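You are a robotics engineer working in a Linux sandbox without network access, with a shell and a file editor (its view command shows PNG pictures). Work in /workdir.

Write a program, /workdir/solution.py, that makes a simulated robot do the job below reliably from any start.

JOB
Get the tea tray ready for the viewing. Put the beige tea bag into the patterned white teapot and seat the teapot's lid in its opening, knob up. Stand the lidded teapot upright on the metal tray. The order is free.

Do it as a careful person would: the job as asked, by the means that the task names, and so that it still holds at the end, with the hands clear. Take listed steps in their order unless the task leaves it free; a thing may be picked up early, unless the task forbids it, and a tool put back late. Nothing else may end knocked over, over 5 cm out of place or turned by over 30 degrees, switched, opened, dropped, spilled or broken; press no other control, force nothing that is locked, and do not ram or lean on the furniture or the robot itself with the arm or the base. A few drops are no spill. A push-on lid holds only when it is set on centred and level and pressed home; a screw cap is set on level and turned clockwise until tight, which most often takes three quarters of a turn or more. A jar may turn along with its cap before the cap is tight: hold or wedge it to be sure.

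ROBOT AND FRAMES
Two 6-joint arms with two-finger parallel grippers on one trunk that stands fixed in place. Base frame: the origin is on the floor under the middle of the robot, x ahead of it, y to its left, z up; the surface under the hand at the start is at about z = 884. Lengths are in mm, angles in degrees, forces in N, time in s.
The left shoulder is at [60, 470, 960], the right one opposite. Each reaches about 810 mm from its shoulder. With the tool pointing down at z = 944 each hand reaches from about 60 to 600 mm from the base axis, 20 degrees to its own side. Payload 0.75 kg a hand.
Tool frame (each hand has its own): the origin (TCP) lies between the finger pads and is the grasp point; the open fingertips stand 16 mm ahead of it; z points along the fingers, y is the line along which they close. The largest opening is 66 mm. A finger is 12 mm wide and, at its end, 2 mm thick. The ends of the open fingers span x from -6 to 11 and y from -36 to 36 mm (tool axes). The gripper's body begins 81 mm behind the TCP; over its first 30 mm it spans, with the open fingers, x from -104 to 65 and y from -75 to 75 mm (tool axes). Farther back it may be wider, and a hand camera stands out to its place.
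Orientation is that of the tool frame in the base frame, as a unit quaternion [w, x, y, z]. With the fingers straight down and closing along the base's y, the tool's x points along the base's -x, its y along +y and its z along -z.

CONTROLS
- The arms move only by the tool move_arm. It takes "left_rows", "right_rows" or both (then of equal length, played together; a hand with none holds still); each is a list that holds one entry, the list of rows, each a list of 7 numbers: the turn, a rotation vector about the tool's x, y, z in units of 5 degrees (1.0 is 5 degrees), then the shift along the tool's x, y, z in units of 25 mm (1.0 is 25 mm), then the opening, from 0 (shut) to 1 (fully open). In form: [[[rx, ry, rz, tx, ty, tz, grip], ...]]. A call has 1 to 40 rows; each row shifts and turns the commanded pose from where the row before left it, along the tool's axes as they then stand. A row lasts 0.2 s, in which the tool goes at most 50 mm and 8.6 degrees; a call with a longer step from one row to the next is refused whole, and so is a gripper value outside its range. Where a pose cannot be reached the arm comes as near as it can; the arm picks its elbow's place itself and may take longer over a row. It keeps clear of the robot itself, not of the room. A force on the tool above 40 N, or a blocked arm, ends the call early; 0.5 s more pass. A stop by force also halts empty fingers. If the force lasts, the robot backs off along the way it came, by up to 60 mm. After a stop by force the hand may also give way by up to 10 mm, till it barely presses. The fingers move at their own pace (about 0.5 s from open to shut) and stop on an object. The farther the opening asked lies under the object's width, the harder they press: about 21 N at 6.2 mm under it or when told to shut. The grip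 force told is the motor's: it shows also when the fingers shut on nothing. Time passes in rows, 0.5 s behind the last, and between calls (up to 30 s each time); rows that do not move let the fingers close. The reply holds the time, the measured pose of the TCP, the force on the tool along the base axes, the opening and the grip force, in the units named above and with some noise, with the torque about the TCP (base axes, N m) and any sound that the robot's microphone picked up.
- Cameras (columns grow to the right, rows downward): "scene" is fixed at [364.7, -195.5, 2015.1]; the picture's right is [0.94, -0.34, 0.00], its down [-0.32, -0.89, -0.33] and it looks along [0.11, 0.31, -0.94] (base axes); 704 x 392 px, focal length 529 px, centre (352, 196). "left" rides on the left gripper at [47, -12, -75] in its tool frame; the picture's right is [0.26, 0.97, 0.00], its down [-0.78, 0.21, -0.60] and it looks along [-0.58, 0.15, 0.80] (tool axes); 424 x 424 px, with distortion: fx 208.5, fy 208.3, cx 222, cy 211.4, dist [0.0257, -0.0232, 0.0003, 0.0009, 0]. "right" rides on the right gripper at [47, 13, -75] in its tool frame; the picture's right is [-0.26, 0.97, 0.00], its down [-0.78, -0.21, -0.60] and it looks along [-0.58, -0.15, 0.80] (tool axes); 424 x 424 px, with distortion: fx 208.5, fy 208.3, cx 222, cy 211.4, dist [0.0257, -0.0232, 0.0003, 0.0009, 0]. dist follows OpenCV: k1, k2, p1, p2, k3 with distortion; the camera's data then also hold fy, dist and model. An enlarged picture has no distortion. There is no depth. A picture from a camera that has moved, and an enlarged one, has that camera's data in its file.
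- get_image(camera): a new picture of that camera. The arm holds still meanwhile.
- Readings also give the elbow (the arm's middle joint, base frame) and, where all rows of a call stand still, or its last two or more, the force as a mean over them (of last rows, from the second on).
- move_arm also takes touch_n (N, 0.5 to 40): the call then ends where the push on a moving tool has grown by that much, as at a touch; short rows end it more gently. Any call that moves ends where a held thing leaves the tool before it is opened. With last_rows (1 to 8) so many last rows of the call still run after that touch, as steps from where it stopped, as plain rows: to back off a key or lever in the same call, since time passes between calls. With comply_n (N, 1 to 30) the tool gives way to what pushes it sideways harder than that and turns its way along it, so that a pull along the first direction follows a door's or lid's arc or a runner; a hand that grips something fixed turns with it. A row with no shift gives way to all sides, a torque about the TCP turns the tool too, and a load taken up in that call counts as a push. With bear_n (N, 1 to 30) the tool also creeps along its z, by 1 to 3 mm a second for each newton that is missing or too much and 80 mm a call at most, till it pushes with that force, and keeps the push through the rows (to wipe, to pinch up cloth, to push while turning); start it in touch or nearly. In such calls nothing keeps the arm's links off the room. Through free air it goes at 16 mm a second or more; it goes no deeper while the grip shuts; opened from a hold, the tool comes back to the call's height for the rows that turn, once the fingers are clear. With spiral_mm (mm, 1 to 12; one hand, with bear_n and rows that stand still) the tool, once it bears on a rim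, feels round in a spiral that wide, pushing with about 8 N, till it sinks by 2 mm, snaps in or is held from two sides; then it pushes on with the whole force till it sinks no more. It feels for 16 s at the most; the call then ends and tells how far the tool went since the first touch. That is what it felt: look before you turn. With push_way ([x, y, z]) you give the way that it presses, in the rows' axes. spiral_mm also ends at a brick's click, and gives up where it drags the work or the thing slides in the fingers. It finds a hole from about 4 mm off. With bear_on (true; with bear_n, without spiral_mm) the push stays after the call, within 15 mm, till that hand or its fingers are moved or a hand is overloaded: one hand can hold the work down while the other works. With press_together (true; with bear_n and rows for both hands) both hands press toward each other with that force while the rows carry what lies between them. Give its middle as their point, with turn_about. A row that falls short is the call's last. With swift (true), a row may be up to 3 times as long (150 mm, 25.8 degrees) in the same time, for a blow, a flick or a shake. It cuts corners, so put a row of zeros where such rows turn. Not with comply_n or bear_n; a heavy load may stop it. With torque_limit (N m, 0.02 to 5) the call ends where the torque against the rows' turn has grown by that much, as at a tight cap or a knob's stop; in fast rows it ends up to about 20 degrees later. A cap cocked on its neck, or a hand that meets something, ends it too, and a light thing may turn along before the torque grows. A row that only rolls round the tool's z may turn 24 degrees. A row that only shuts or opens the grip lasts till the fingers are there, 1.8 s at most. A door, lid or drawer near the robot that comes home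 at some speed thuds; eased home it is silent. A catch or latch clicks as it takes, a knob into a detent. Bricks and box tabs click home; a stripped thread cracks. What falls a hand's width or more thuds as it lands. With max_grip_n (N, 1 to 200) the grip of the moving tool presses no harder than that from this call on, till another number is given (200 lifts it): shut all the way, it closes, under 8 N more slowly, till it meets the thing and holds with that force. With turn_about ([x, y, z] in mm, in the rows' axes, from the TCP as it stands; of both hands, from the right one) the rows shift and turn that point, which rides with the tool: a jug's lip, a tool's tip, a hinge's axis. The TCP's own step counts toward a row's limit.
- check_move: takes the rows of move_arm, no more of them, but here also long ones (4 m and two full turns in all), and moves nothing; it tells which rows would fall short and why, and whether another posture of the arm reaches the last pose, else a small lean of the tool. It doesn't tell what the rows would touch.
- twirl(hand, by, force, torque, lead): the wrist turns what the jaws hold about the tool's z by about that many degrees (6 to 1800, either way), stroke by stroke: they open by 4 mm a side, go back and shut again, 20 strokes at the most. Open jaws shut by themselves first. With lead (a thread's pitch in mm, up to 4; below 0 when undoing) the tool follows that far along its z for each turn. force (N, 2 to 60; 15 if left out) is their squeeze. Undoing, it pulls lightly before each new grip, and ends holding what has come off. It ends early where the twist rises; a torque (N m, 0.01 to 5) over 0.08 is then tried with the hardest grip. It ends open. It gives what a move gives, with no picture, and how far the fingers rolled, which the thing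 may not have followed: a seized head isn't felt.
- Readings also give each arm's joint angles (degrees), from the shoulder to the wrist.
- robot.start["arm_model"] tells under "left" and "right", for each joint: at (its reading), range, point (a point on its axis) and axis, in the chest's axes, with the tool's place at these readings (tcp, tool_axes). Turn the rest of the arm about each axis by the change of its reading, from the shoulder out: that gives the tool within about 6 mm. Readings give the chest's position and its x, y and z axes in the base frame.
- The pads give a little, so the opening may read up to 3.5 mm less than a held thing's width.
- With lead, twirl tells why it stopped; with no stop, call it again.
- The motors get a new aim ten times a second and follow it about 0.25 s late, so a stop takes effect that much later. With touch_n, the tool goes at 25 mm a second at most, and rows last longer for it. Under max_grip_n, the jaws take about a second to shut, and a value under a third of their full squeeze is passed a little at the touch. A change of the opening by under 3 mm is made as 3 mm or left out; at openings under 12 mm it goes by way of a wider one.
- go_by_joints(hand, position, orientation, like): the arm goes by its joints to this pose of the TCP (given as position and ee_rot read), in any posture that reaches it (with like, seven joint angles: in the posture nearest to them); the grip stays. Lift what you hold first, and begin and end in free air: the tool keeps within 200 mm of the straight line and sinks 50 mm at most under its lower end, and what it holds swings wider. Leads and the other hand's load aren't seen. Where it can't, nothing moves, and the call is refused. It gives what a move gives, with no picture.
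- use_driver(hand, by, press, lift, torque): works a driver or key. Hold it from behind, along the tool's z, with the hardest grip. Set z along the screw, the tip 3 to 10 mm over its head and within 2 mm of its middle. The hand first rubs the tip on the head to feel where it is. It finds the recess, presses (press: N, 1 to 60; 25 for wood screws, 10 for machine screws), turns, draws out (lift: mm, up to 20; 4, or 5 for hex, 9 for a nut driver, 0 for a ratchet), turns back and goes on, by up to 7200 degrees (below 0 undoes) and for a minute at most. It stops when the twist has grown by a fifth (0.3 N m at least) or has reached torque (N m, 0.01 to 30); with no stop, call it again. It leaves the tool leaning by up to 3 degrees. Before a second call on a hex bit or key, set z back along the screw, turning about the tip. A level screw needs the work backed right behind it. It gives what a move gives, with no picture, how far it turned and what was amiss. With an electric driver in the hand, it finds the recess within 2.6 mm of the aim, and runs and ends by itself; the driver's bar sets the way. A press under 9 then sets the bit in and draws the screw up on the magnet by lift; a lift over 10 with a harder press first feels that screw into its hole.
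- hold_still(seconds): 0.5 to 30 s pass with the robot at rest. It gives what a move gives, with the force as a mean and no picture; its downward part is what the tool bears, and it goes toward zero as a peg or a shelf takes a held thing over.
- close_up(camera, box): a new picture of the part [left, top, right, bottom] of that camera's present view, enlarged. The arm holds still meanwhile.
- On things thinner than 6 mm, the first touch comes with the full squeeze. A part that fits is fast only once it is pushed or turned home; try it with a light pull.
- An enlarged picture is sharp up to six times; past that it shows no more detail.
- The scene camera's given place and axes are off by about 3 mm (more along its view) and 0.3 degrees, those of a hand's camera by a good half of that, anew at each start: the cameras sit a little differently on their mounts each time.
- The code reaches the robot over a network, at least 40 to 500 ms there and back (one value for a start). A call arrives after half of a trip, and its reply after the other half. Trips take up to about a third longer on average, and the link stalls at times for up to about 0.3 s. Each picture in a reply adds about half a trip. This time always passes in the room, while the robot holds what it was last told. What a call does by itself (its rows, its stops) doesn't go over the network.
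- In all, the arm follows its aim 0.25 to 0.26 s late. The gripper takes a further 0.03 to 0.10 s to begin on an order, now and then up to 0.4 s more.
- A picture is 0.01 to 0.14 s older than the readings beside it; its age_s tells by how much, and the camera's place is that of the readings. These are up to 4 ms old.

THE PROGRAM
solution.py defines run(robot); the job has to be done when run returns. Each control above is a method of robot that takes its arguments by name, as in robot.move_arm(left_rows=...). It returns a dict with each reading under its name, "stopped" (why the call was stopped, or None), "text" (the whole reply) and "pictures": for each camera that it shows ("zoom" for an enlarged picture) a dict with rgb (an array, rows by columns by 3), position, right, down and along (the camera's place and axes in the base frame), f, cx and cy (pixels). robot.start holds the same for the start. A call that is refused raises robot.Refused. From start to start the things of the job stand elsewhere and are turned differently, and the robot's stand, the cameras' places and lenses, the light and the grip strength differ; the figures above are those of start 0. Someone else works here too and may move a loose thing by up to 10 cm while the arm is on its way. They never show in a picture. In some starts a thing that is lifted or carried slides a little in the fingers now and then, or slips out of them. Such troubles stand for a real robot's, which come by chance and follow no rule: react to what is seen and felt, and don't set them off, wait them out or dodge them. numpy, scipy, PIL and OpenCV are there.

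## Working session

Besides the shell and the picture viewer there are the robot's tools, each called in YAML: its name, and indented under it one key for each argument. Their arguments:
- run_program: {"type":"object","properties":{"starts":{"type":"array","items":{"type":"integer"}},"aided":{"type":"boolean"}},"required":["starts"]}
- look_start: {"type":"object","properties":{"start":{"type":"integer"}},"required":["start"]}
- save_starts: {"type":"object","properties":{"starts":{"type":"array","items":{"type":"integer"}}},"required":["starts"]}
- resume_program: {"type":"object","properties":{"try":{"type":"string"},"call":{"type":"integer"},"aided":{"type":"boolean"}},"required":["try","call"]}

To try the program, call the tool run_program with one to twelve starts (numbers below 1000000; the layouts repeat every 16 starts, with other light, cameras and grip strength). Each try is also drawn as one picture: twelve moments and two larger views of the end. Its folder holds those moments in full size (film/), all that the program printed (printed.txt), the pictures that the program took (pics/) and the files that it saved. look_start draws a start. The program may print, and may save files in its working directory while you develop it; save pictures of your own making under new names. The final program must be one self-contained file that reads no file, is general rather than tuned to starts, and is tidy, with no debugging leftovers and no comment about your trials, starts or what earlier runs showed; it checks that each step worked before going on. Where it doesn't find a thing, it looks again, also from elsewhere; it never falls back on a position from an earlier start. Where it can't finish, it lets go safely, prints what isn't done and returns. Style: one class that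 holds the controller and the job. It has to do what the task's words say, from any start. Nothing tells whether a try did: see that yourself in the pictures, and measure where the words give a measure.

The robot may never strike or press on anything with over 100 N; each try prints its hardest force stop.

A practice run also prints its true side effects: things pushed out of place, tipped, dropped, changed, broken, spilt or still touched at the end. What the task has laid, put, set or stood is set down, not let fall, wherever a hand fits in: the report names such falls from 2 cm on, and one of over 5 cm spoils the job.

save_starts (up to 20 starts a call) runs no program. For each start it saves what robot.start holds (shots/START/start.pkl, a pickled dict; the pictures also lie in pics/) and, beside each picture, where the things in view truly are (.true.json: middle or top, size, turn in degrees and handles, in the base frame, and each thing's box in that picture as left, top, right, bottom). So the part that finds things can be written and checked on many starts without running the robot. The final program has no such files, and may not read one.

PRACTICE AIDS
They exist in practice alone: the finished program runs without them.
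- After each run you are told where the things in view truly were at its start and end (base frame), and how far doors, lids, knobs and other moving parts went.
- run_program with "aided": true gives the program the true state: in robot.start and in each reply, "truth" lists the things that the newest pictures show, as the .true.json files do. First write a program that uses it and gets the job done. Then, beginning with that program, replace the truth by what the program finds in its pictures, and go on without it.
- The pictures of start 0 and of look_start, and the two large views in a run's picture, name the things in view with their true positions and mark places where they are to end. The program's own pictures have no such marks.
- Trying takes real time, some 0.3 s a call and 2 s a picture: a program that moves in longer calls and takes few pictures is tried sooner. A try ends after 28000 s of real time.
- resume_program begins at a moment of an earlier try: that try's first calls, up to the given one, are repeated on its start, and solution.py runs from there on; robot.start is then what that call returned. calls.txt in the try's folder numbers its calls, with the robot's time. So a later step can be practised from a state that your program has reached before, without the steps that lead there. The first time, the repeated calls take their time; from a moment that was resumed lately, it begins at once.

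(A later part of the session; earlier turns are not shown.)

run_program:
  starts: [101,104,106,107,111,108,109,102,103,105,110,100]
  aided: true

```text
start 101: the program ran to its end; ended at 463 s after 305 calls; force stops 4, the hardest at 40 N; side effects: teapot lid was dropped, not set down; picture: runs/027_start101/film.png
truly, at the start (base frame, mm): tea bag middle [400.0, -120.0, 890.0]; teapot middle [368.0, 64.0, 932.0], turned 50.0 degrees; teapot lid middle [453.0, 276.0, 901.0], turned 111.0 degrees; tea tray top [659.0, 178.0, 889.0], turned 98.0 degrees
truly, at the end (base frame, mm): tea bag middle [378.0, 79.0, 899.0]; teapot middle [368.0, 64.0, 932.0], turned 50.0 degrees; teapot lid middle [348.0, 285.0, 902.0], turned -12.0 degrees; tea tray top [659.0, 178.0, 889.0], turned 98.0 degrees
truly, parts that move: top island drawer slides from 0 (shut) to 424 (open) mm: 0 at the start, 0 to 0 on the way, 0 at the end; dishwasher door turns from 0 (shut) to 88 (open) degrees: -0 at the start, -0 to -0 on the way, -0 at the end; middle island drawer slides from 0 (shut) to 424 (open) mm: 0 at the start, 0 to 0 on the way, 0 at the end
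Not done 15 troubles

start 104: the program ran to its end; ended at 242 s after 193 calls; force stops 0; side effects: none; picture: runs/027_start104/film.png
truly, at the start (base frame, mm): tea bag middle [350.0, -20.0, 890.0]; teapot middle [328.0, 147.0, 932.0], turned 90.0 degrees; teapot lid middle [309.0, 354.0, 901.0], turned -166.0 degrees; tea tray top [562.0, 139.0, 889.0], turned -74.0 degrees; teacup middle [449.0, 246.0, 920.0], turned -74.0 degrees; teacup middle [492.0, 76.0, 920.0], turned -74.0 degrees; tea tray middle [562.0, 139.0, 893.0], turned -74.0 degrees
truly, at the end (base frame, mm): tea bag middle [577.0, 228.0, 902.0]; teapot middle [587.0, 222.0, 936.0], turned 103.0 degrees; teapot lid middle [587.0, 226.0, 992.0], turned -176.0 degrees; tea tray top [562.0, 139.0, 889.0], turned -74.0 degrees
Done: th 0 troubles

start 106: the program ran to its end; ended at 316 s after 178 calls; force stops 0; side effects: none; picture: runs/027_start106/film.png
truly, at the start (base frame, mm): tea bag middle [350.0, -70.0, 890.0]; teapot middle [292.0, 191.0, 932.0], turned -109.0 degrees; teapot lid middle [425.0, 526.0, 901.0], turned 168.0 degrees; tea tray top [562.0, 196.0, 889.0], turned 90.0 degrees
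truly, at the end (base frame, mm): teapot middle [517.0, 94.0, 936.0], turned -120.0 degrees; teapot lid middle [517.0, 90.0, 992.0], turned 99.0 degrees; tea tray top [562.0, 196.0, 889.0], turned 90.0 degrees
Done: th 0 troubles

start 107: the program ran to its end; ended at 311 s after 206 calls; force stops 1, the hardest at 40 N; side effects: none; picture: runs/027_start107/film.png
truly, at the start (base frame, mm): tea bag middle [350.0, -20.0, 890.0]; teapot middle [335.0, 306.0, 932.0], turned -73.0 degrees; teapot lid middle [311.0, 542.0, 901.0], turned -29.0 degrees; tea tray top [627.0, 267.0, 889.0], turned -75.0 degrees; teacup middle [516.0, 376.0, 920.0], turned -75.0 degrees; teacup middle [556.0, 205.0, 920.0], turned -75.0 degrees; tea tray middle [627.0, 267.0, 893.0], turned -75.0 degrees; top island drawer middle [436.0, 450.0, 743.0], slid to 0.0 (shut 0.0, open 424.0)
truly, at the end (base frame, mm): teapot middle [652.0, 331.0, 936.0], turned 109.0 degrees; teapot lid middle [651.0, 336.0, 992.0], turned 107.0 degrees; tea tray top [627.0, 267.0, 889.0], turned -75.0 degrees
truly, parts that move: top island drawer slides from 0 (shut) to 424 (open) mm: 0 at the start, 0 to 0 on the way, 0 at the end; dishwasher door turns from 0 (shut) to 88 (open) degrees: -0 at the start, -0 to -0 on the way, -0 at the end
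Done: th 0 troubles

start 111: the program ran to its end; ended at 295 s after 215 calls; force stops 0; side effects: none; picture: runs/027_start111/film.png
truly, at the start (base frame, mm): tea bag middle [350.0, -20.0, 890.0]; teapot middle [284.0, 145.0, 932.0], turned 127.0 degrees; teapot lid middle [328.0, 357.0, 901.0], turned -105.0 degrees; tea tray top [567.0, 111.0, 889.0], turned -87.0 degrees; teacup middle [481.0, 240.0, 920.0], turned -87.0 degrees; teacup middle [484.0, 66.0, 920.0], turned -88.0 degrees; tea tray middle [567.0, 111.0, 893.0], turned -87.0 degrees
truly, at the end (base frame, mm): tea bag middle [601.0, 214.0, 902.0]; teapot middle [605.0, 206.0, 936.0], turned 106.0 degrees; teapot lid middle [605.0, 210.0, 992.0], turned -153.0 degrees; tea tray top [567.0, 111.0, 889.0], turned -87.0 degrees
truly, parts that move: top island drawer slides from 0 (shut) to 424 (open) mm: 0 at the start, 0 to 0 on the way, 0 at the end; dishwasher door turns from 0 (shut) to 88 (open) degrees: -0 at the start, -0 to -0 on the way, -0 at the end
Done: th 1 troubles

start 108: the program ran to its end; ended at 287 s after 222 calls; force stops 0; side effects: none; picture: runs/027_start108/film.png
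truly, at the start (base frame, mm): tea bag middle [400.0, -70.0, 890.0]; teapot middle [346.0, 139.0, 932.0], turned -146.0 degrees; teapot lid middle [341.0, 441.0, 901.0], turned -13.0 degrees; tea tray top [648.0, 58.0, 889.0], turned -109.0 degrees; teacup middle [614.0, 210.0, 920.0], turned -108.0 degrees; teacup middle [555.0, 45.0, 920.0], turned -109.0 degrees
truly, at the end (base frame, mm): tea bag middle [637.0, -78.0, 903.0]; teapot middle [628.0, -58.0, 936.0], turned -164.0 degrees; teapot lid middle [626.0, -58.0, 992.0], turned -68.0 degrees; tea tray top [648.0, 58.0, 889.0], turned -109.0 degrees
truly, parts that move: top island drawer slides from 0 (shut) to 424 (open) mm: 0 at the start, 0 to 0 on the way, 0 at the end; dishwasher door turns from 0 (shut) to 88 (open) degrees: -0 at the start, -0 to -0 on the way, -0 at the end; tap lever turns from 0 (shut) to 50 (open) degrees: 0 at the start, 0 to 0 on the way, 0 at the end
Done: th 2 troubles

start 109: the program ran to its end; ended at 325 s after 210 calls; force stops 0; side effects: none; picture: runs/027_start109/film.png
truly, at the start (base frame, mm): tea bag middle [400.0, -20.0, 890.0]; teapot middle [430.0, 121.0, 932.0], turned 6.0 degrees; teapot lid middle [421.0, 416.0, 901.0], turned -78.0 degrees; tea tray top [713.0, 108.0, 889.0], turned 97.0 degrees
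truly, at the end (base frame, mm): tea bag middle [676.0, 199.0, 902.0]; teapot middle [674.0, 198.0, 936.0], turned 118.0 degrees; teapot lid middle [672.0, 202.0, 992.0], turned -2.0 degrees; tea tray top [713.0, 108.0, 889.0], turned 97.0 degrees
truly, parts that move: top island drawer slides from 0 (shut) to 424 (open) mm: 0 at the start, 0 to 0 on the way, 0 at the end; dishwasher door turns from 0 (shut) to 88 (open) degrees: -0 at the start, -0 to -0 on the way, -0 at the end; middle island drawer slides from 0 (shut) to 424 (open) mm: 0 at the start, 0 to 0 on the way, 0 at the end
Done: th 0 troubles

start 102: the program ran to its end; ended at 374 s after 239 calls; force stops 0; side effects: none; picture: runs/027_start102/film.png
truly, at the start (base frame, mm): tea bag middle [400.0, -120.0, 890.0]; teapot middle [334.0, 170.0, 932.0], turned -106.0 degrees; teapot lid middle [383.0, 465.0, 901.0], turned 120.0 degrees; tea tray top [673.0, 122.0, 889.0], turned 98.0 degrees
truly, at the end (base frame, mm): tea bag middle [651.0, -1.0, 904.0]; teapot middle [636.0, 19.0, 936.0], turned -135.0 degrees; teapot lid middle [634.0, 16.0, 992.0], turned 44.0 degrees; tea tray top [673.0, 122.0, 889.0], turned 98.0 degrees
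truly, parts that move: top island drawer slides from 0 (shut) to 424 (open) mm: 0 at the start, 0 to 0 on the way, 0 at the end; dishwasher door turns from 0 (shut) to 88 (open) degrees: -0 at the start, -0 to -0 on the way, -0 at the end; tap lever turns from 0 (shut) to 50 (open) degrees: 0 at the start, 0 to 0 on the way, 0 at the end
Done: th 1 troubles

start 103: the program ran to its end; ended at 341 s after 260 calls; force stops 0; side effects: none; picture: runs/027_start103/film.png
truly, at the start (base frame, mm): tea bag middle [400.0, -220.0, 890.0]; teapot middle [318.0, -43.0, 932.0], turned 77.0 degrees; teapot lid middle [356.0, 352.0, 901.0], turned -24.0 degrees; tea tray top [664.0, -76.0, 889.0], turned -71.0 degrees; teacup middle [544.0, 23.0, 920.0], turned -71.0 degrees; teacup middle [598.0, -144.0, 920.0], turned -72.0 degrees
truly, at the end (base frame, mm): tea bag middle [659.0, 39.0, 903.0]; teapot middle [663.0, 32.0, 936.0], turned 127.0 degrees; teapot lid middle [660.0, 35.0, 992.0], turned 1.0 degrees; tea tray top [664.0, -76.0, 889.0], turned -71.0 degrees
truly, parts that move: top island drawer slides from 0 (shut) to 424 (open) mm: 0 at the start, 0 to 0 on the way, 0 at the end; dishwasher door turns from 0 (shut) to 88 (open) degrees: -0 at the start, -0 to -0 on the way, -0 at the end; middle island drawer slides from 0 (shut) to 424 (open) mm: 0 at the start, 0 to 0 on the way, 0 at the end
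  return _methods._mean(a, axis=axis, dtype=dtype,
  ret = ret.dtype.type(ret / rcount)
Done: th 2 troubles

start 105: the program ran to its end; ended at 248 s after 194 calls; force stops 0; side effects: none; picture: runs/027_start105/film.png
truly, at the start (base frame, mm): tea bag middle [400.0, -70.0, 890.0]; teapot middle [328.0, 227.0, 932.0], turned -178.0 degrees; teapot lid middle [311.0, 465.0, 901.0], turned -163.0 degrees; tea tray top [626.0, 199.0, 889.0], turned -96.0 degrees; teacup middle [561.0, 340.0, 920.0], turned -96.0 degrees; teacup middle [537.0, 167.0, 920.0], turned -97.0 degrees
truly, at the end (base frame, mm): teapot middle [689.0, 305.0, 936.0], turned 112.0 degrees; teapot lid middle [688.0, 306.0, 992.0], turned 88.0 degrees; tea tray top [626.0, 199.0, 889.0], turned -96.0 degrees
truly, parts that move: top island drawer slides from 0 (shut) to 424 (open) mm: 0 at the start, 0 to 0 on the way, 0 at the end
Done: th 0 troubles

start 110: the program ran to its end; ended at 300 s after 188 calls; force stops 0; side effects: none; picture: runs/027_start110/film.png
truly, at the start (base frame, mm): tea bag middle [400.0, -20.0, 890.0]; teapot middle [351.0, 148.0, 932.0], turned 117.0 degrees; teapot lid middle [342.0, 452.0, 901.0], turned 125.0 degrees; tea tray top [653.0, 140.0, 889.0], turned 119.0 degrees
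truly, at the end (base frame, mm): tea bag middle [578.0, 207.0, 903.0]; teapot middle [585.0, 194.0, 936.0], turned 119.0 degrees; teapot lid middle [585.0, 197.0, 992.0], turned 81.0 degrees; tea tray top [653.0, 140.0, 889.0], turned 119.0 degrees
truly, parts that move: top island drawer slides from 0 (shut) to 424 (open) mm: 0 at the start, 0 to 0 on the way, 0 at the end; dishwasher door turns from 0 (shut) to 88 (open) degrees: -0 at the start, -0 to -0 on the way, -0 at the end
Done: th 0 troubles

start 100: the program ran to its end; ended at 289 s after 209 calls; force stops 0; side effects: none; picture: runs/027_start100/film.png
truly, at the start (base frame, mm): tea bag middle [400.0, 30.0, 890.0]; teapot middle [385.0, 194.0, 932.0], turned -169.0 degrees; teapot lid middle [364.0, 352.0, 901.0], turned 140.0 degrees; tea tray top [652.0, 216.0, 889.0], turned -90.0 degrees; teacup middle [572.0, 349.0, 920.0], turned -90.0 degrees; teacup middle [567.0, 174.0, 920.0], turned -90.0 degrees
truly, at the end (base frame, mm): tea bag middle [670.0, 136.0, 904.0]; teapot middle [692.0, 133.0, 936.0], turned 111.0 degrees; teapot lid middle [690.0, 135.0, 992.0], turned 46.0 degrees; tea tray top [652.0, 216.0, 889.0], turned -90.0 degrees
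truly, parts that move: top island drawer slides from 0 (shut) to 424 (open) mm: 0 at the start, 0 to 0 on the way, 0 at the end; dishwasher door turns from 0 (shut) to 88 (open) degrees: -0 at the start, -0 to -0 on the way, -0 at the end; tap lever turns from 0 (shut) to 50 (open) degrees: 0 at the start, 0 to 0 on the way, 0 at the end
Done: th 1 troubles
```

```bash
cd /workdir/tmp && python3 sm.py 027 | grep -v "plan_pot\|survey pot\|pot_hangs_level True" | cut -c1-130
```

```text
== 027_start100
#25 surprise pot 913
#25 see_pot r False 0.94/0.97 t1 d[0 0 0]
#29 surprise pot 968
#29 see_pot r False 0.92/0.97 t1 d[0 0 0]
#33 surprise pot 1150
#33 see_pot r False 0.94/1.00 t1 d[0 0 0]
#37 surprise pot 1187
#37 see_pot r False 0.95/0.99 t1 d[0 0 0]
#41 !! the teapot was moved
#96 measure_lid 0.19/0.27 t0
#143 see_pot l True 0.59/0.51 t2 d[ 6.4 -0.2 2.1]
== 027_start101
#98 STOP row 12 (left hand): the held thing left the tool; the commanded q2 [70, 90]
#115 STOP row 2 (left hand): the force on the tool passed its limit at 40 q2 [110, 91]
#125 measure_lid 0.40/0.26 t0
#132 STOP row 4 (left hand): the held thing left the tool; the commanded p q2 [110, 90]
#140 measure_lid 0.42/0.27 t0
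#153 !! the lid's knob is not in the fingers
#155 STOP row 5 (left hand): the held thing left the tool; the commanded p q2 [108, 90]
#163 measure_lid 0.41/0.22 t0
#173 STOP row 2 (left hand): the force on the tool passed its limit at 40 q2 [111, 90]
#183 measure_lid 0.41/0.24 t0
#196 !! the lid's knob is not in the fingers
#204 measure_lid 0.22/0.17 t0
#206 measure_lid 0.40/0.22 t0
#219 !! the lid's knob is not in the fingers
#227 measure_lid 0.32/0.17 t0
#229 measure_lid 0.36/0.28 t0
#232 surprise lid 24
#239 STOP row 2 (left hand): the force on the tool passed its limit at 40 q2 [117, 90]
#260 !! the lid's knob is not in the fingers
#277 STOP row 2 (left hand): the force on the tool passed its limit at 40 q2 [121, 90]
#287 measure_lid 0.42/0.31 t0
#300 !! the lid's knob is not in the fingers
#0 said Trouble: the left arm was stopped: stopped in row 12 (left hand): the held thing left the tool; the commanded pose is now 
#0 said Trouble: the left arm was stopped: stopped in row 2 (left hand): the force on the tool passed its limit at 40 N (the readi
#0 said Trouble: the left arm was stopped: stopped in row 3 (left hand): the held thing left the tool; the commanded pose is now t
#0 said Trouble: the left arm was stopped: stopped in row 4 (left hand): the held thing left the tool; the commanded pose is now t
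#0 said Trouble: the left arm was stopped: stopped in row 5 (left hand): the held thing left the tool; the commanded pose is now t
#0 said Trouble: the left arm was stopped: stopped in row 2 (left hand): the force on the tool passed its limit at 40 N (the readi
#0 said Trouble: the left arm was stopped: stopped in row 4 (left hand): the held thing left the tool; the commanded pose is now t
#0 said Trouble: the left arm was stopped: stopped in row 2 (left hand): the force on the tool passed its limit at 40 N (the readi
#0 said Trouble: the left arm was stopped: stopped in row 2 (left hand): the force on the tool passed its limit at 40 N (the readi
#0 said Trouble: the left arm was stopped: stopped in row 3 (left hand): the held thing left the tool; the commanded pose is now t
== 027_start102
#53 !! the teapot is out of reach
#70 lay_down_load done
#156 pot_shows_under_lid False w14.5 f25 q2 86 lean 0
#181 see_pot r True 0.54/0.61 t2 d[ 1.6 2.8 -2.3]
== 027_start103
#59 holds_bag False
#59 !! the tea bag is not in the fingers
#76 lay_down_load done
#140 !! the lid is not where it was seen
#148 measure_lid 0.08/0.20 t0
#178 pot_shows_under_lid False w14.3 f33 q2 70 lean 28
#203 see_pot l True 0.48/0.51 t2 d[ 0.5 -2.6 0.1]
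== 027_start104
#57 touch True sunk 5.6 n 13 over 6.4 fz 11 q2 63
== 027_start105
#129 see_pot l True 0.58/0.62 t5 d[ 1.8 -1.2 2.9]
== 027_start106
== 027_start107
#44 STOP row 1 (left hand): the force on the tool passed its limit at 40 q2 [61, 91]
#44 touch True sunk 1.4 n 11 over 8.6 fz -0 q2 61
#126 take_hold_of_pot w13.5 f28 q2 99 lean 0
== 027_start108
#28 surprise pot 309
#28 see_pot r False 0.99/0.91 t1 d[0 0 0]
#32 surprise pot 3667
#32 see_pot r False 0.96/0.96 t1 d[0 0 0]
#35 surprise pot 4539
#35 see_pot r False 0.96/1.00 t2 d[0 0 0]
#39 !! the teapot was moved
#123 pick_up_lid left w14.4 f33 q2 128 lean 6 0.62/0.53 t5 [344.5 435.5 889.7]
#155 see_pot r True 0.63/0.52 t1 d[6.9 2.3 0.3]
#192 pot_hangs_level False match 0.34 node 55/67 t12 w7.0 f33 q2 94 lean 56
#192 !! the teapot slides in the fingers
#192 nearest_stand 60 from 55
== 027_start109
#128 see_pot l True 0.56/0.63 t2 d[ 3.9 0.6 -0.1]
#137 take_hold_of_pot w19.5 f33 q2 98 lean 35
#155 see_pot l True 0.43/0.55 t2 d[-0.2 -2.5 0.6]
== 027_start110
#7 see_pot l True 0.99/1.00 t8 d[ 0.6 -0.5 2.5]
#60 touch True sunk 4.0 n 13 over 9.3 fz 7 q2 58
#88 measure_lid 0.33/0.29 t0
#89 measure_lid 0.19/0.21 t0
#106 see_pot l True 0.78/0.78 t2 d[ 0.1 -0.4 -3.3]
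#132 see_pot l True 0.36/0.55 t1 d[-1.1 -1.5 0.9]
== 027_start111
#14 surprise pot 2207
#14 see_pot l False 0.98/0.84 t2 d[0 0 0]
#18 surprise pot 2268
#18 see_pot l False 0.98/0.98 t2 d[0 0 0]
#21 surprise pot 2640
#21 see_pot l False 0.88/0.90 t1 d[0 0 0]
#24 !! the teapot was moved
```

```bash
cd /workdir; ls; wc -l core.py sight.py things.py job.py dev.py main.py; cat build.sh; ls tries 2>/dev/null | tail -30
```

```text
build.sh
core.py
dev.py
exp.py
exp1.py
exp2.py
exp3.py
job.py
main.py
old
pics
runs
shots
sight.py
solution.py
start0
things.py
tmp
  335 core.py
  211 sight.py
  163 things.py
  639 job.py
   79 dev.py
    4 main.py
 1431 total
if [ "$1" = final ]; then cat core.py sight.py things.py job.py main.py > solution.py; else cat core.py sight.py things.py job.py dev.py > solution.py; fi
python3 -c "import ast;ast.parse(open('solution.py').read())"; wc -l solution.py
```

```bash
cd /workdir; cat core.py
```

```text
import math
from types import SimpleNamespace

import cv2
import numpy as np
from scipy.ndimage import gaussian_filter1d, grey_erosion, maximum_filter1d
from scipy.optimize import least_squares
from scipy.spatial.transform import Rotation

# Lengths are in mm and angles in degrees; heights of things count from the surface they stand on.
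COUNTER_Z = 885.0
CLEAR_Z = COUNTER_Z + 200
UP = np.array([0.0, 0.0, 1.0])
WORK_MIDDLE = np.array([480.0, 110.0, COUNTER_Z])
NEVER = 1e6

SIDES = {"left": -1, "right": 1}
UPPER_ARM, FOREARM, HAND, ELBOW_CRANK = 305.94, 300.0, 200.0, 11.31
JOINT_LOW = np.array([-170, -98, 26, -165, 12, -168])
JOINT_HIGH = np.array([170, 66, 165, 165, 122, 168])
JOINT_SLACK = np.array([0.14, 0.74, 0.48, 0.1, 0.26, 0.12])
# An arm's errors: six joint offsets, two tilts of the tool, three shifts of the shoulder and the sag.
ARM_ERROR_SPREAD = np.array([2, 1.5, 1.5, 4, 2, 3.5, 0.5, 0.5, 6, 6, 3, 0.5])
FINGERTIP, PAD = np.array([3.5, 0.0, 15.5]), np.array([3.5, 0.0, 9.0])
HAND_BODY = np.array([[x, side * y, z] for side in (-1, 1) for x, y, z in
                      ((65, 0, -75), (65, 35, -75), (30, 75, -81), (-30, 75, -81), (-65, 25, -81), (-104, 25, -81),
                       (65, 35, -115), (35, 35, -160), (35, 35, -200))])
HAND_VIEW = [60, 10, 384, 334]

# Turned shapes, as rings of (radius, height, bead); smooth rings show only on the skyline.
POT_HEIGHT, POT_FOOT, SPOUT_OUT, LID_SEAT, KNOB_HEIGHT, CUP_HEIGHT = 93.0, 35.0, 98.5, 88.0, 28.0, 62.0
BELLY = [(radius - 3, 6.0 + 8 * i, 3.0) for i, radius in
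         enumerate((42.3, 46.7, 50.6, 54.3, 55.6, 56.2, 55.9, 54.5, 52.2, 49.9, 42.5))]
POT_BODY = SimpleNamespace(smooth=BELLY, sharp=[], signed=False)
OPEN_POT = SimpleNamespace(smooth=[], sharp=[(33.05, POT_HEIGHT, -2.0)], signed=True)
LID = SimpleNamespace(smooth=[(24, 13, 1), (12, 17.5, 1)], sharp=[(34.1, 8.1, 0.2), (4.25, 29.6, 3)], signed=False)
LIDDED_POT = SimpleNamespace(smooth=BELLY + [(r, z + LID_SEAT, bead) for r, z, bead in LID.smooth],
                             sharp=[(r, z + LID_SEAT, bead) for r, z, bead in LID.sharp], signed=False)
CUP = SimpleNamespace(smooth=[], sharp=[(41.5, 60.5, -1.5), (41.5, 60.5, 1.5)], signed=False)
TRAY_SIZE, TRAY_FLAT = np.array([174.0, 114.0]), np.array([165.0, 105.0])
TRAY_CORNER, TRAY_FLOOR, TRAY_RIM = 35.0, 4.0, 16.0

# Ways to hold the pot: side (0 handle, 180 spout), the fingertips' place from its axis and foot, lean, roll and cost.
# Only fingers that are braced on the belly can lift it; the pinches slide it round on the counter.
HOLDS = [SimpleNamespace(side=side, out=out, up=up, lean=lean, roll=roll, cost=cost, braced=out < 70)
         for side, out, up, lean, roll, cost in ((0, 63, 41, 40, 0, 0), (0, 63, 41, 56, 0, 400), (0, 88, 52, 0, 0, 500),
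                                                 (0, 88, 52, 0, 180, 500), (180, 81, 60, 35, 0, 1000))]
BRACING_PUSH = 8.0
# With the pot in the hand, a shoulder that leans farther than this can sink but hardly lift again.
SHOULDER_LIFTS_TO = 38.0
LOW_LIFT, HIGH_LIFT = 46.0, 98.0
# The standing pot as upright columns: place along the handle's way, radius, top.
POT_COLUMNS = ((0, 56, 82), (0, 38, 97), (75, 22, 78), (-68, 16, 60), (-92, 13, 98))
# The pot and the hand on its handle as columns: place along and across the handle's way, radius, underside.
HELD_COLUMNS = np.array([[0, 0, 47, 0], [0, 0, 56, 16], [-72, 0, 15, 25], [-92, 0, 11, 55], [62, 0, 8, 11],
                         [88, 0, 11, 28], [76, 16, 11, 32], [76, -16, 11, 32], [102, 16, 16, 50], [102, -16, 16, 50],
                         [165, 0, 35, 41]])


class TeaTray:
    def __init__(self, robot):
        self.robot = robot
        self.reading = dict(robot.start)
        self.opening = {hand: 1.0 for hand in SIDES}
        self.aim = {hand: self.joints(hand) for hand in SIDES}
        self.mount = {}
        for hand in SIDES:
            p, R = self.read_pose(hand)
            view = self.as_view(robot.start["pictures"][hand], hand)
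            self.mount[hand] = SimpleNamespace(eye=R.T @ (view.eye - p), axes=R.T @ view.axes, shift=np.zeros(3))
        n = len(ARM_ERROR_SPREAD)
        self.slot = {"left": slice(0, n), "right": slice(n, 2 * n), "pot": slice(-4, -2), "lid": slice(-2, None)}
        self.forget_arms()
        self.tray = self.pot = self.lid = self.bag = self.load = None
        self.ground, self.mistaken = [], []
        self.bag_let_in = self.bag_in = self.lid_seated = False

    @staticmethod
    def require(condition, trouble):
        if not condition:
            raise RuntimeError(trouble)

    # ---- geometry

    @staticmethod
    def about(degrees, i, j):
        """Rotations that turn axis i toward axis j, for one angle or an array of them."""
        angle = np.radians(degrees)
        R = np.zeros(np.shape(angle) + (3, 3))
        R[..., i, i] = R[..., j, j] = np.cos(angle)
        R[..., j, i], R[..., i, j], R[..., 3 - i - j, 3 - i - j] = np.sin(angle), -np.sin(angle), 1
        return R

    def about_z(self, degrees):
        return self.about(degrees, 0, 1)

    def about_y(self, degrees):
        return self.about(degrees, 2, 0)

    @staticmethod
    def turn(vector):
        return cv2.Rodrigues(np.radians(np.array(vector, float)))[0]

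    @staticmethod
    def turn_of(R):
        return Rotation.from_matrix(R).as_rotvec(degrees=True)

    @staticmethod
    def heading(vector):
        return np.degrees(np.arctan2(vector[..., 1], vector[..., 0]))

    @staticmethod
    def unit(vectors):
        return vectors / (np.linalg.norm(vectors, axis=-1, keepdims=True) + 1e-12)

    def way(self, degrees):
        return self.about_z(degrees)[..., 0]

    def attitude(self, heading, lean=0.0, roll=0.0):
        """Fingers down, then leant toward the heading, then rolled about their own axis."""
        return self.about_z(heading) @ self.about_y(180 - lean) @ self.about_z(roll)

    @staticmethod
    def shoulder(hand):
        return np.array([60.0, -470.0 * SIDES[hand], 960.0])

    def forward(self, hand, q):
        side = SIDES[hand]
        base = self.about_z(side * q[0])
        forearm = base @ self.about_y(q[1] + q[2])
        R = forearm @ self.about_z(side * q[3]) @ self.about_y(q[4]) @ self.about_z(side * q[5])
        elbow = UPPER_ARM * (base @ self.about_y(q[1] + ELBOW_CRANK))[:, 2]
        return self.shoulder(hand) + elbow + FOREARM * forearm[:, 2] + HAND * R[:, 2], R

    def inverse(self, hand, p, R):
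        side = SIDES[hand]
        wrist = p - HAND * R[..., 2] - self.shoulder(hand)
        span = np.clip(np.linalg.norm(wrist, axis=-1), 20.0, UPPER_ARM + FOREARM - 0.01)
        pitch = np.arctan2(np.linalg.norm(wrist[..., :2], axis=-1), wrist[..., 2])
        upper = np.degrees(pitch - np.arccos((UPPER_ARM**2 + span**2 - FOREARM**2) / (2 * UPPER_ARM * span)))
        lower = np.degrees(pitch + np.arccos((FOREARM**2 + span**2 - UPPER_ARM**2) / (2 * FOREARM * span)))
        yaw = self.heading(wrist)
        M = (self.about_z(yaw) @ self.about_y(lower)).swapaxes(-1, -2) @ R
        return np.stack([side * yaw, upper - ELBOW_CRANK, lower - upper + ELBOW_CRANK, side * self.heading(M[..., 2]),
                         np.degrees(np.arccos(np.clip(M[..., 2, 2], -1, 1))),
                         side * self.heading(M[..., 2, :] * [-1, 1, 0])], axis=-1)

    # ---- where the hands truly are

    def read_pose(self, hand):
        quaternion = np.roll(self.reading[hand + "_ee_rot"], -1)
        return np.array(self.reading[hand + "_position"], float), Rotation.from_quat(quaternion).as_matrix()

    def joints(self, hand):
        return self.inverse(hand, *self.read_pose(hand))

    def true_pose(self, hand, q=None, belief=None):
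        """The tool's pose with the arm's estimated joint offsets, sag and mounting errors."""
        q = self.joints(hand) if q is None else q
        error = (self.belief if belief is None else belief)[self.slot[hand]]
        bent = q + error[:6]
        bent[1] += error[11] * (math.sin(math.radians(q[1] + ELBOW_CRANK)) + 0.4 * math.sin(math.radians(q[1] + q[2])))
        p, R = self.forward(hand, bent)
        return p + error[8:11], R @ self.turn([error[6], error[7], 0])

    def joints_for(self, hand, p, R):
        """The joint readings at which the tool truly has this pose."""
        read_p, read_R = p, R
        for _ in range(4):
            q = self.inverse(hand, read_p, read_R)
            true_p, true_R = self.true_pose(hand, q)
            at_p, at_R = self.forward(hand, q)
            read_p, read_R = at_p + p - true_p, R @ true_R.T @ at_R
        return self.inverse(hand, read_p, read_R)

    @staticmethod
    def leeway(q):
        return np.min(np.minimum(q - JOINT_LOW, JOINT_HIGH - q), axis=-1)

    def forget_arms(self):
        self.belief = np.zeros(2 * len(ARM_ERROR_SPREAD) + 4)
        self.doubt = np.diag(np.r_[ARM_ERROR_SPREAD, ARM_ERROR_SPREAD, [1000.0] * 4] ** 2)
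        self.calibrated, self.misses = set(), 0

    def forgetting(self, name):
        """The doubt as it would be with nothing known of a thing's place."""
        slot, doubt = self.slot[name], self.doubt.copy()
        doubt[slot, :] = doubt[:, slot] = 0
        doubt[slot, slot] = np.eye(2) * 1000.0**2
        return doubt

    def learn(self, name, misfit, spread, may_move=False):
        """One Kalman step that drives misfit(belief) to zero, unless that is past belief; tells which it was."""
        miss = misfit(self.belief)
        slope = np.array([misfit(self.belief + step) - miss for step in 0.01 * np.eye(len(self.belief))]).T / 0.01
        doubt, noise = self.doubt, np.diag(np.square(spread))
        if may_move and miss[:2] @ np.linalg.solve((slope @ doubt @ slope.T + noise)[:2, :2], miss[:2]) > 16:
            doubt = self.forgetting(name)
        expected = slope @ doubt @ slope.T + noise
        self.surprise = miss @ np.linalg.solve(expected, miss)
        if self.surprise > 30:
            return False
        gain = doubt @ slope.T @ np.linalg.inv(expected)
        self.belief, self.doubt = self.belief - gain @ miss, doubt - gain @ expected @ gain.T
        return True

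    def learn_from_scene(self, name, point, spread):
        self.doubt = self.forgetting(name)
        self.learn(name, lambda belief: point[:2] - belief[self.slot[name]], [spread, spread])

    def learn_from_hand(self, view, name, fit, floor, spread):
        """Takes in a hand's sight of a thing that stands level on this floor; gives its place, or None if absurd."""
        p, R = view.pose
        top, normal, height = R.T @ (fit.top - p), R.T @ fit.lean[:, 2], np.linalg.norm(fit.top - fit.at)
        far = max(np.linalg.norm(top - self.mount[view.camera].eye) / 180, 1) ** 2

        def misfit(belief):
            p, R = self.true_pose(view.camera, view.joints, belief)
            return np.r_[p + R @ top - np.r_[belief[self.slot[name]], floor + height], np.degrees((R @ normal)[:2])]

        if not self.learn(name, misfit, far * np.array(spread), view.camera in self.calibrated):
            return None
        self.place_view(view)
        return view.pose[0] + view.pose[1] @ top - height * UP

    # ---- motion

    def call(self, control, **arguments):
        reply = getattr(self.robot, control)(**arguments)
        self.reading.update(reply)
        return reply

    @staticmethod
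    def give(q):
        """How far each joint's command has to lead it against gravity, and how much farther either way against friction."""
        upper, lower = np.sin(np.radians([q[1] + ELBOW_CRANK, q[1] + q[2]]))
        shoulder = np.eye(6)[1]
        return (0.8 - 1.05 * upper - 1.2 * lower) * shoulder, JOINT_SLACK + 0.62 * abs(upper) * shoulder

    def play(self, hand, rows):
        rows = [[*(float(v) for v in row), self.opening[hand]] for row in rows]
        for i in range(0, len(rows), 40):
            stopped = self.call("move_arm", **{hand + "_rows": [rows[i:i + 40]]})["stopped"]
            if stopped:
                self.aim[hand] = self.joints(hand)
                return stopped
        return None

    def lead(self, hand, path):
        """Runs through joint readings, leading each joint by what gravity and friction take up; tells any stop."""
        last, aim, rows = self.joints(hand), self.aim[hand], []
        slack = aim - last - self.give(last)[0]
        p, R = self.forward(hand, aim)
        for q in path:
            sag, most = self.give(q)
            slack, last = np.clip(slack + 12 * (q - last), -most, most), q
            aim = q + sag + slack
            next_p, next_R = self.forward(hand, aim)
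            turn = self.turn_of(R.T @ next_R)
            parts = math.ceil(max(np.linalg.norm(turn) / 8.4, np.linalg.norm(next_p - p) / 48, 1e-6))
            for _ in range(parts):
                rows.append(np.r_[turn / 5, R.T @ (next_p - p) / 25] / parts)
                R = R @ self.turn(turn / parts)
            p = next_p
        stopped = self.play(hand, rows)
        if not stopped:
            self.aim[hand] = aim
        return stopped

    def follow(self, hand, path):
        """Follows a path; friction in a stretched arm can trip the force stop, so there it goes on after one."""
        for _ in range(5):
            stopped = self.lead(hand, path)
            q = self.joints(hand)
            if not stopped:
                sag, most = self.give(q)
                self.aim[hand] = np.clip(self.aim[hand], q + sag - most, q + sag + most)
                return
            if "force" not in stopped or q[2] > 65:
                break
            path = path[np.abs(np.array(path) - q).max(axis=1).argmin():]
        raise RuntimeError(f"the {hand} arm was stopped: {stopped}")

    @staticmethod
    def pace(rows):
        """Fractions of a way, eased at both ends."""
        s = np.linspace(0, 1, math.ceil(1.3 * rows + 1e-6) + 1)[1:]
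        return s - 0.3 * np.sin(2 * np.pi * s) / (2 * np.pi)

    def swing(self, hand, p, R):
        """Goes to a pose by the joints, without dipping on the way; for free air only."""
        start, end = self.joints(hand), self.joints_for(hand, p, R)
        floor = min(self.forward(hand, q)[0][2] for q in (start, end)) - 10
        path = []
        for s in self.pace(max(np.max(np.abs(end - start) / [5, 5, 6, 7, 7, 7.5]), 1)):
            q = start + s * (end - start)
            while self.forward(hand, q)[0][2] < floor:
                q[1] -= 0.5
            path.append(q)
        self.follow(hand, path)

    def line(self, hand, p, R=None, step=20.0):
        """Goes to a pose on a straight line, by step mm a row."""
        from_p, from_R = self.true_pose(hand)
        turn = np.zeros(3) if R is None else self.turn_of(R @ from_R.T)
        rows = max(np.linalg.norm(p - from_p) / step, np.linalg.norm(turn) / min(6.0, step / 2))
        self.follow(hand, [self.joints_for(hand, from_p + s * (p - from_p), self.turn(s * turn) @ from_R)
                           for s in self.pace(rows)])

    def settle(self, hand, p, R, within, step):
        """Goes to a pose and takes out what friction and sag leave over."""
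        for _ in range(6):
            self.line(hand, p, R, step)
            if np.linalg.norm(self.true_pose(hand)[0] - p) < within:
                return

    def touch_down(self, hand, level, beyond=22.0):
        """Sinks in small steps until something bears the tool, as is expected at that level; tells whether it did."""
        p, R = self.true_pose(hand)
        lags, z = [], p[2]
        while z > level - beyond:
            p = p - 2 * UP
            if self.lead(hand, [self.joints_for(hand, p, R)]):
                return True
            z = self.true_pose(hand)[0][2]
            lags.append(z - p[2])
            if lags[-1] > 18 or (z < level + 6 and lags[-1] - min(lags[-7:]) > 8):
                self.lead(hand, [self.joints_for(hand, p + 4 * UP, R)])
                return True
        return False

    def grip(self, hand, width):
        self.opening[hand] = width / 66.0
        self.play(hand, np.zeros((3, 6)))
        return self.reading[hand + "_grip_width"]
```

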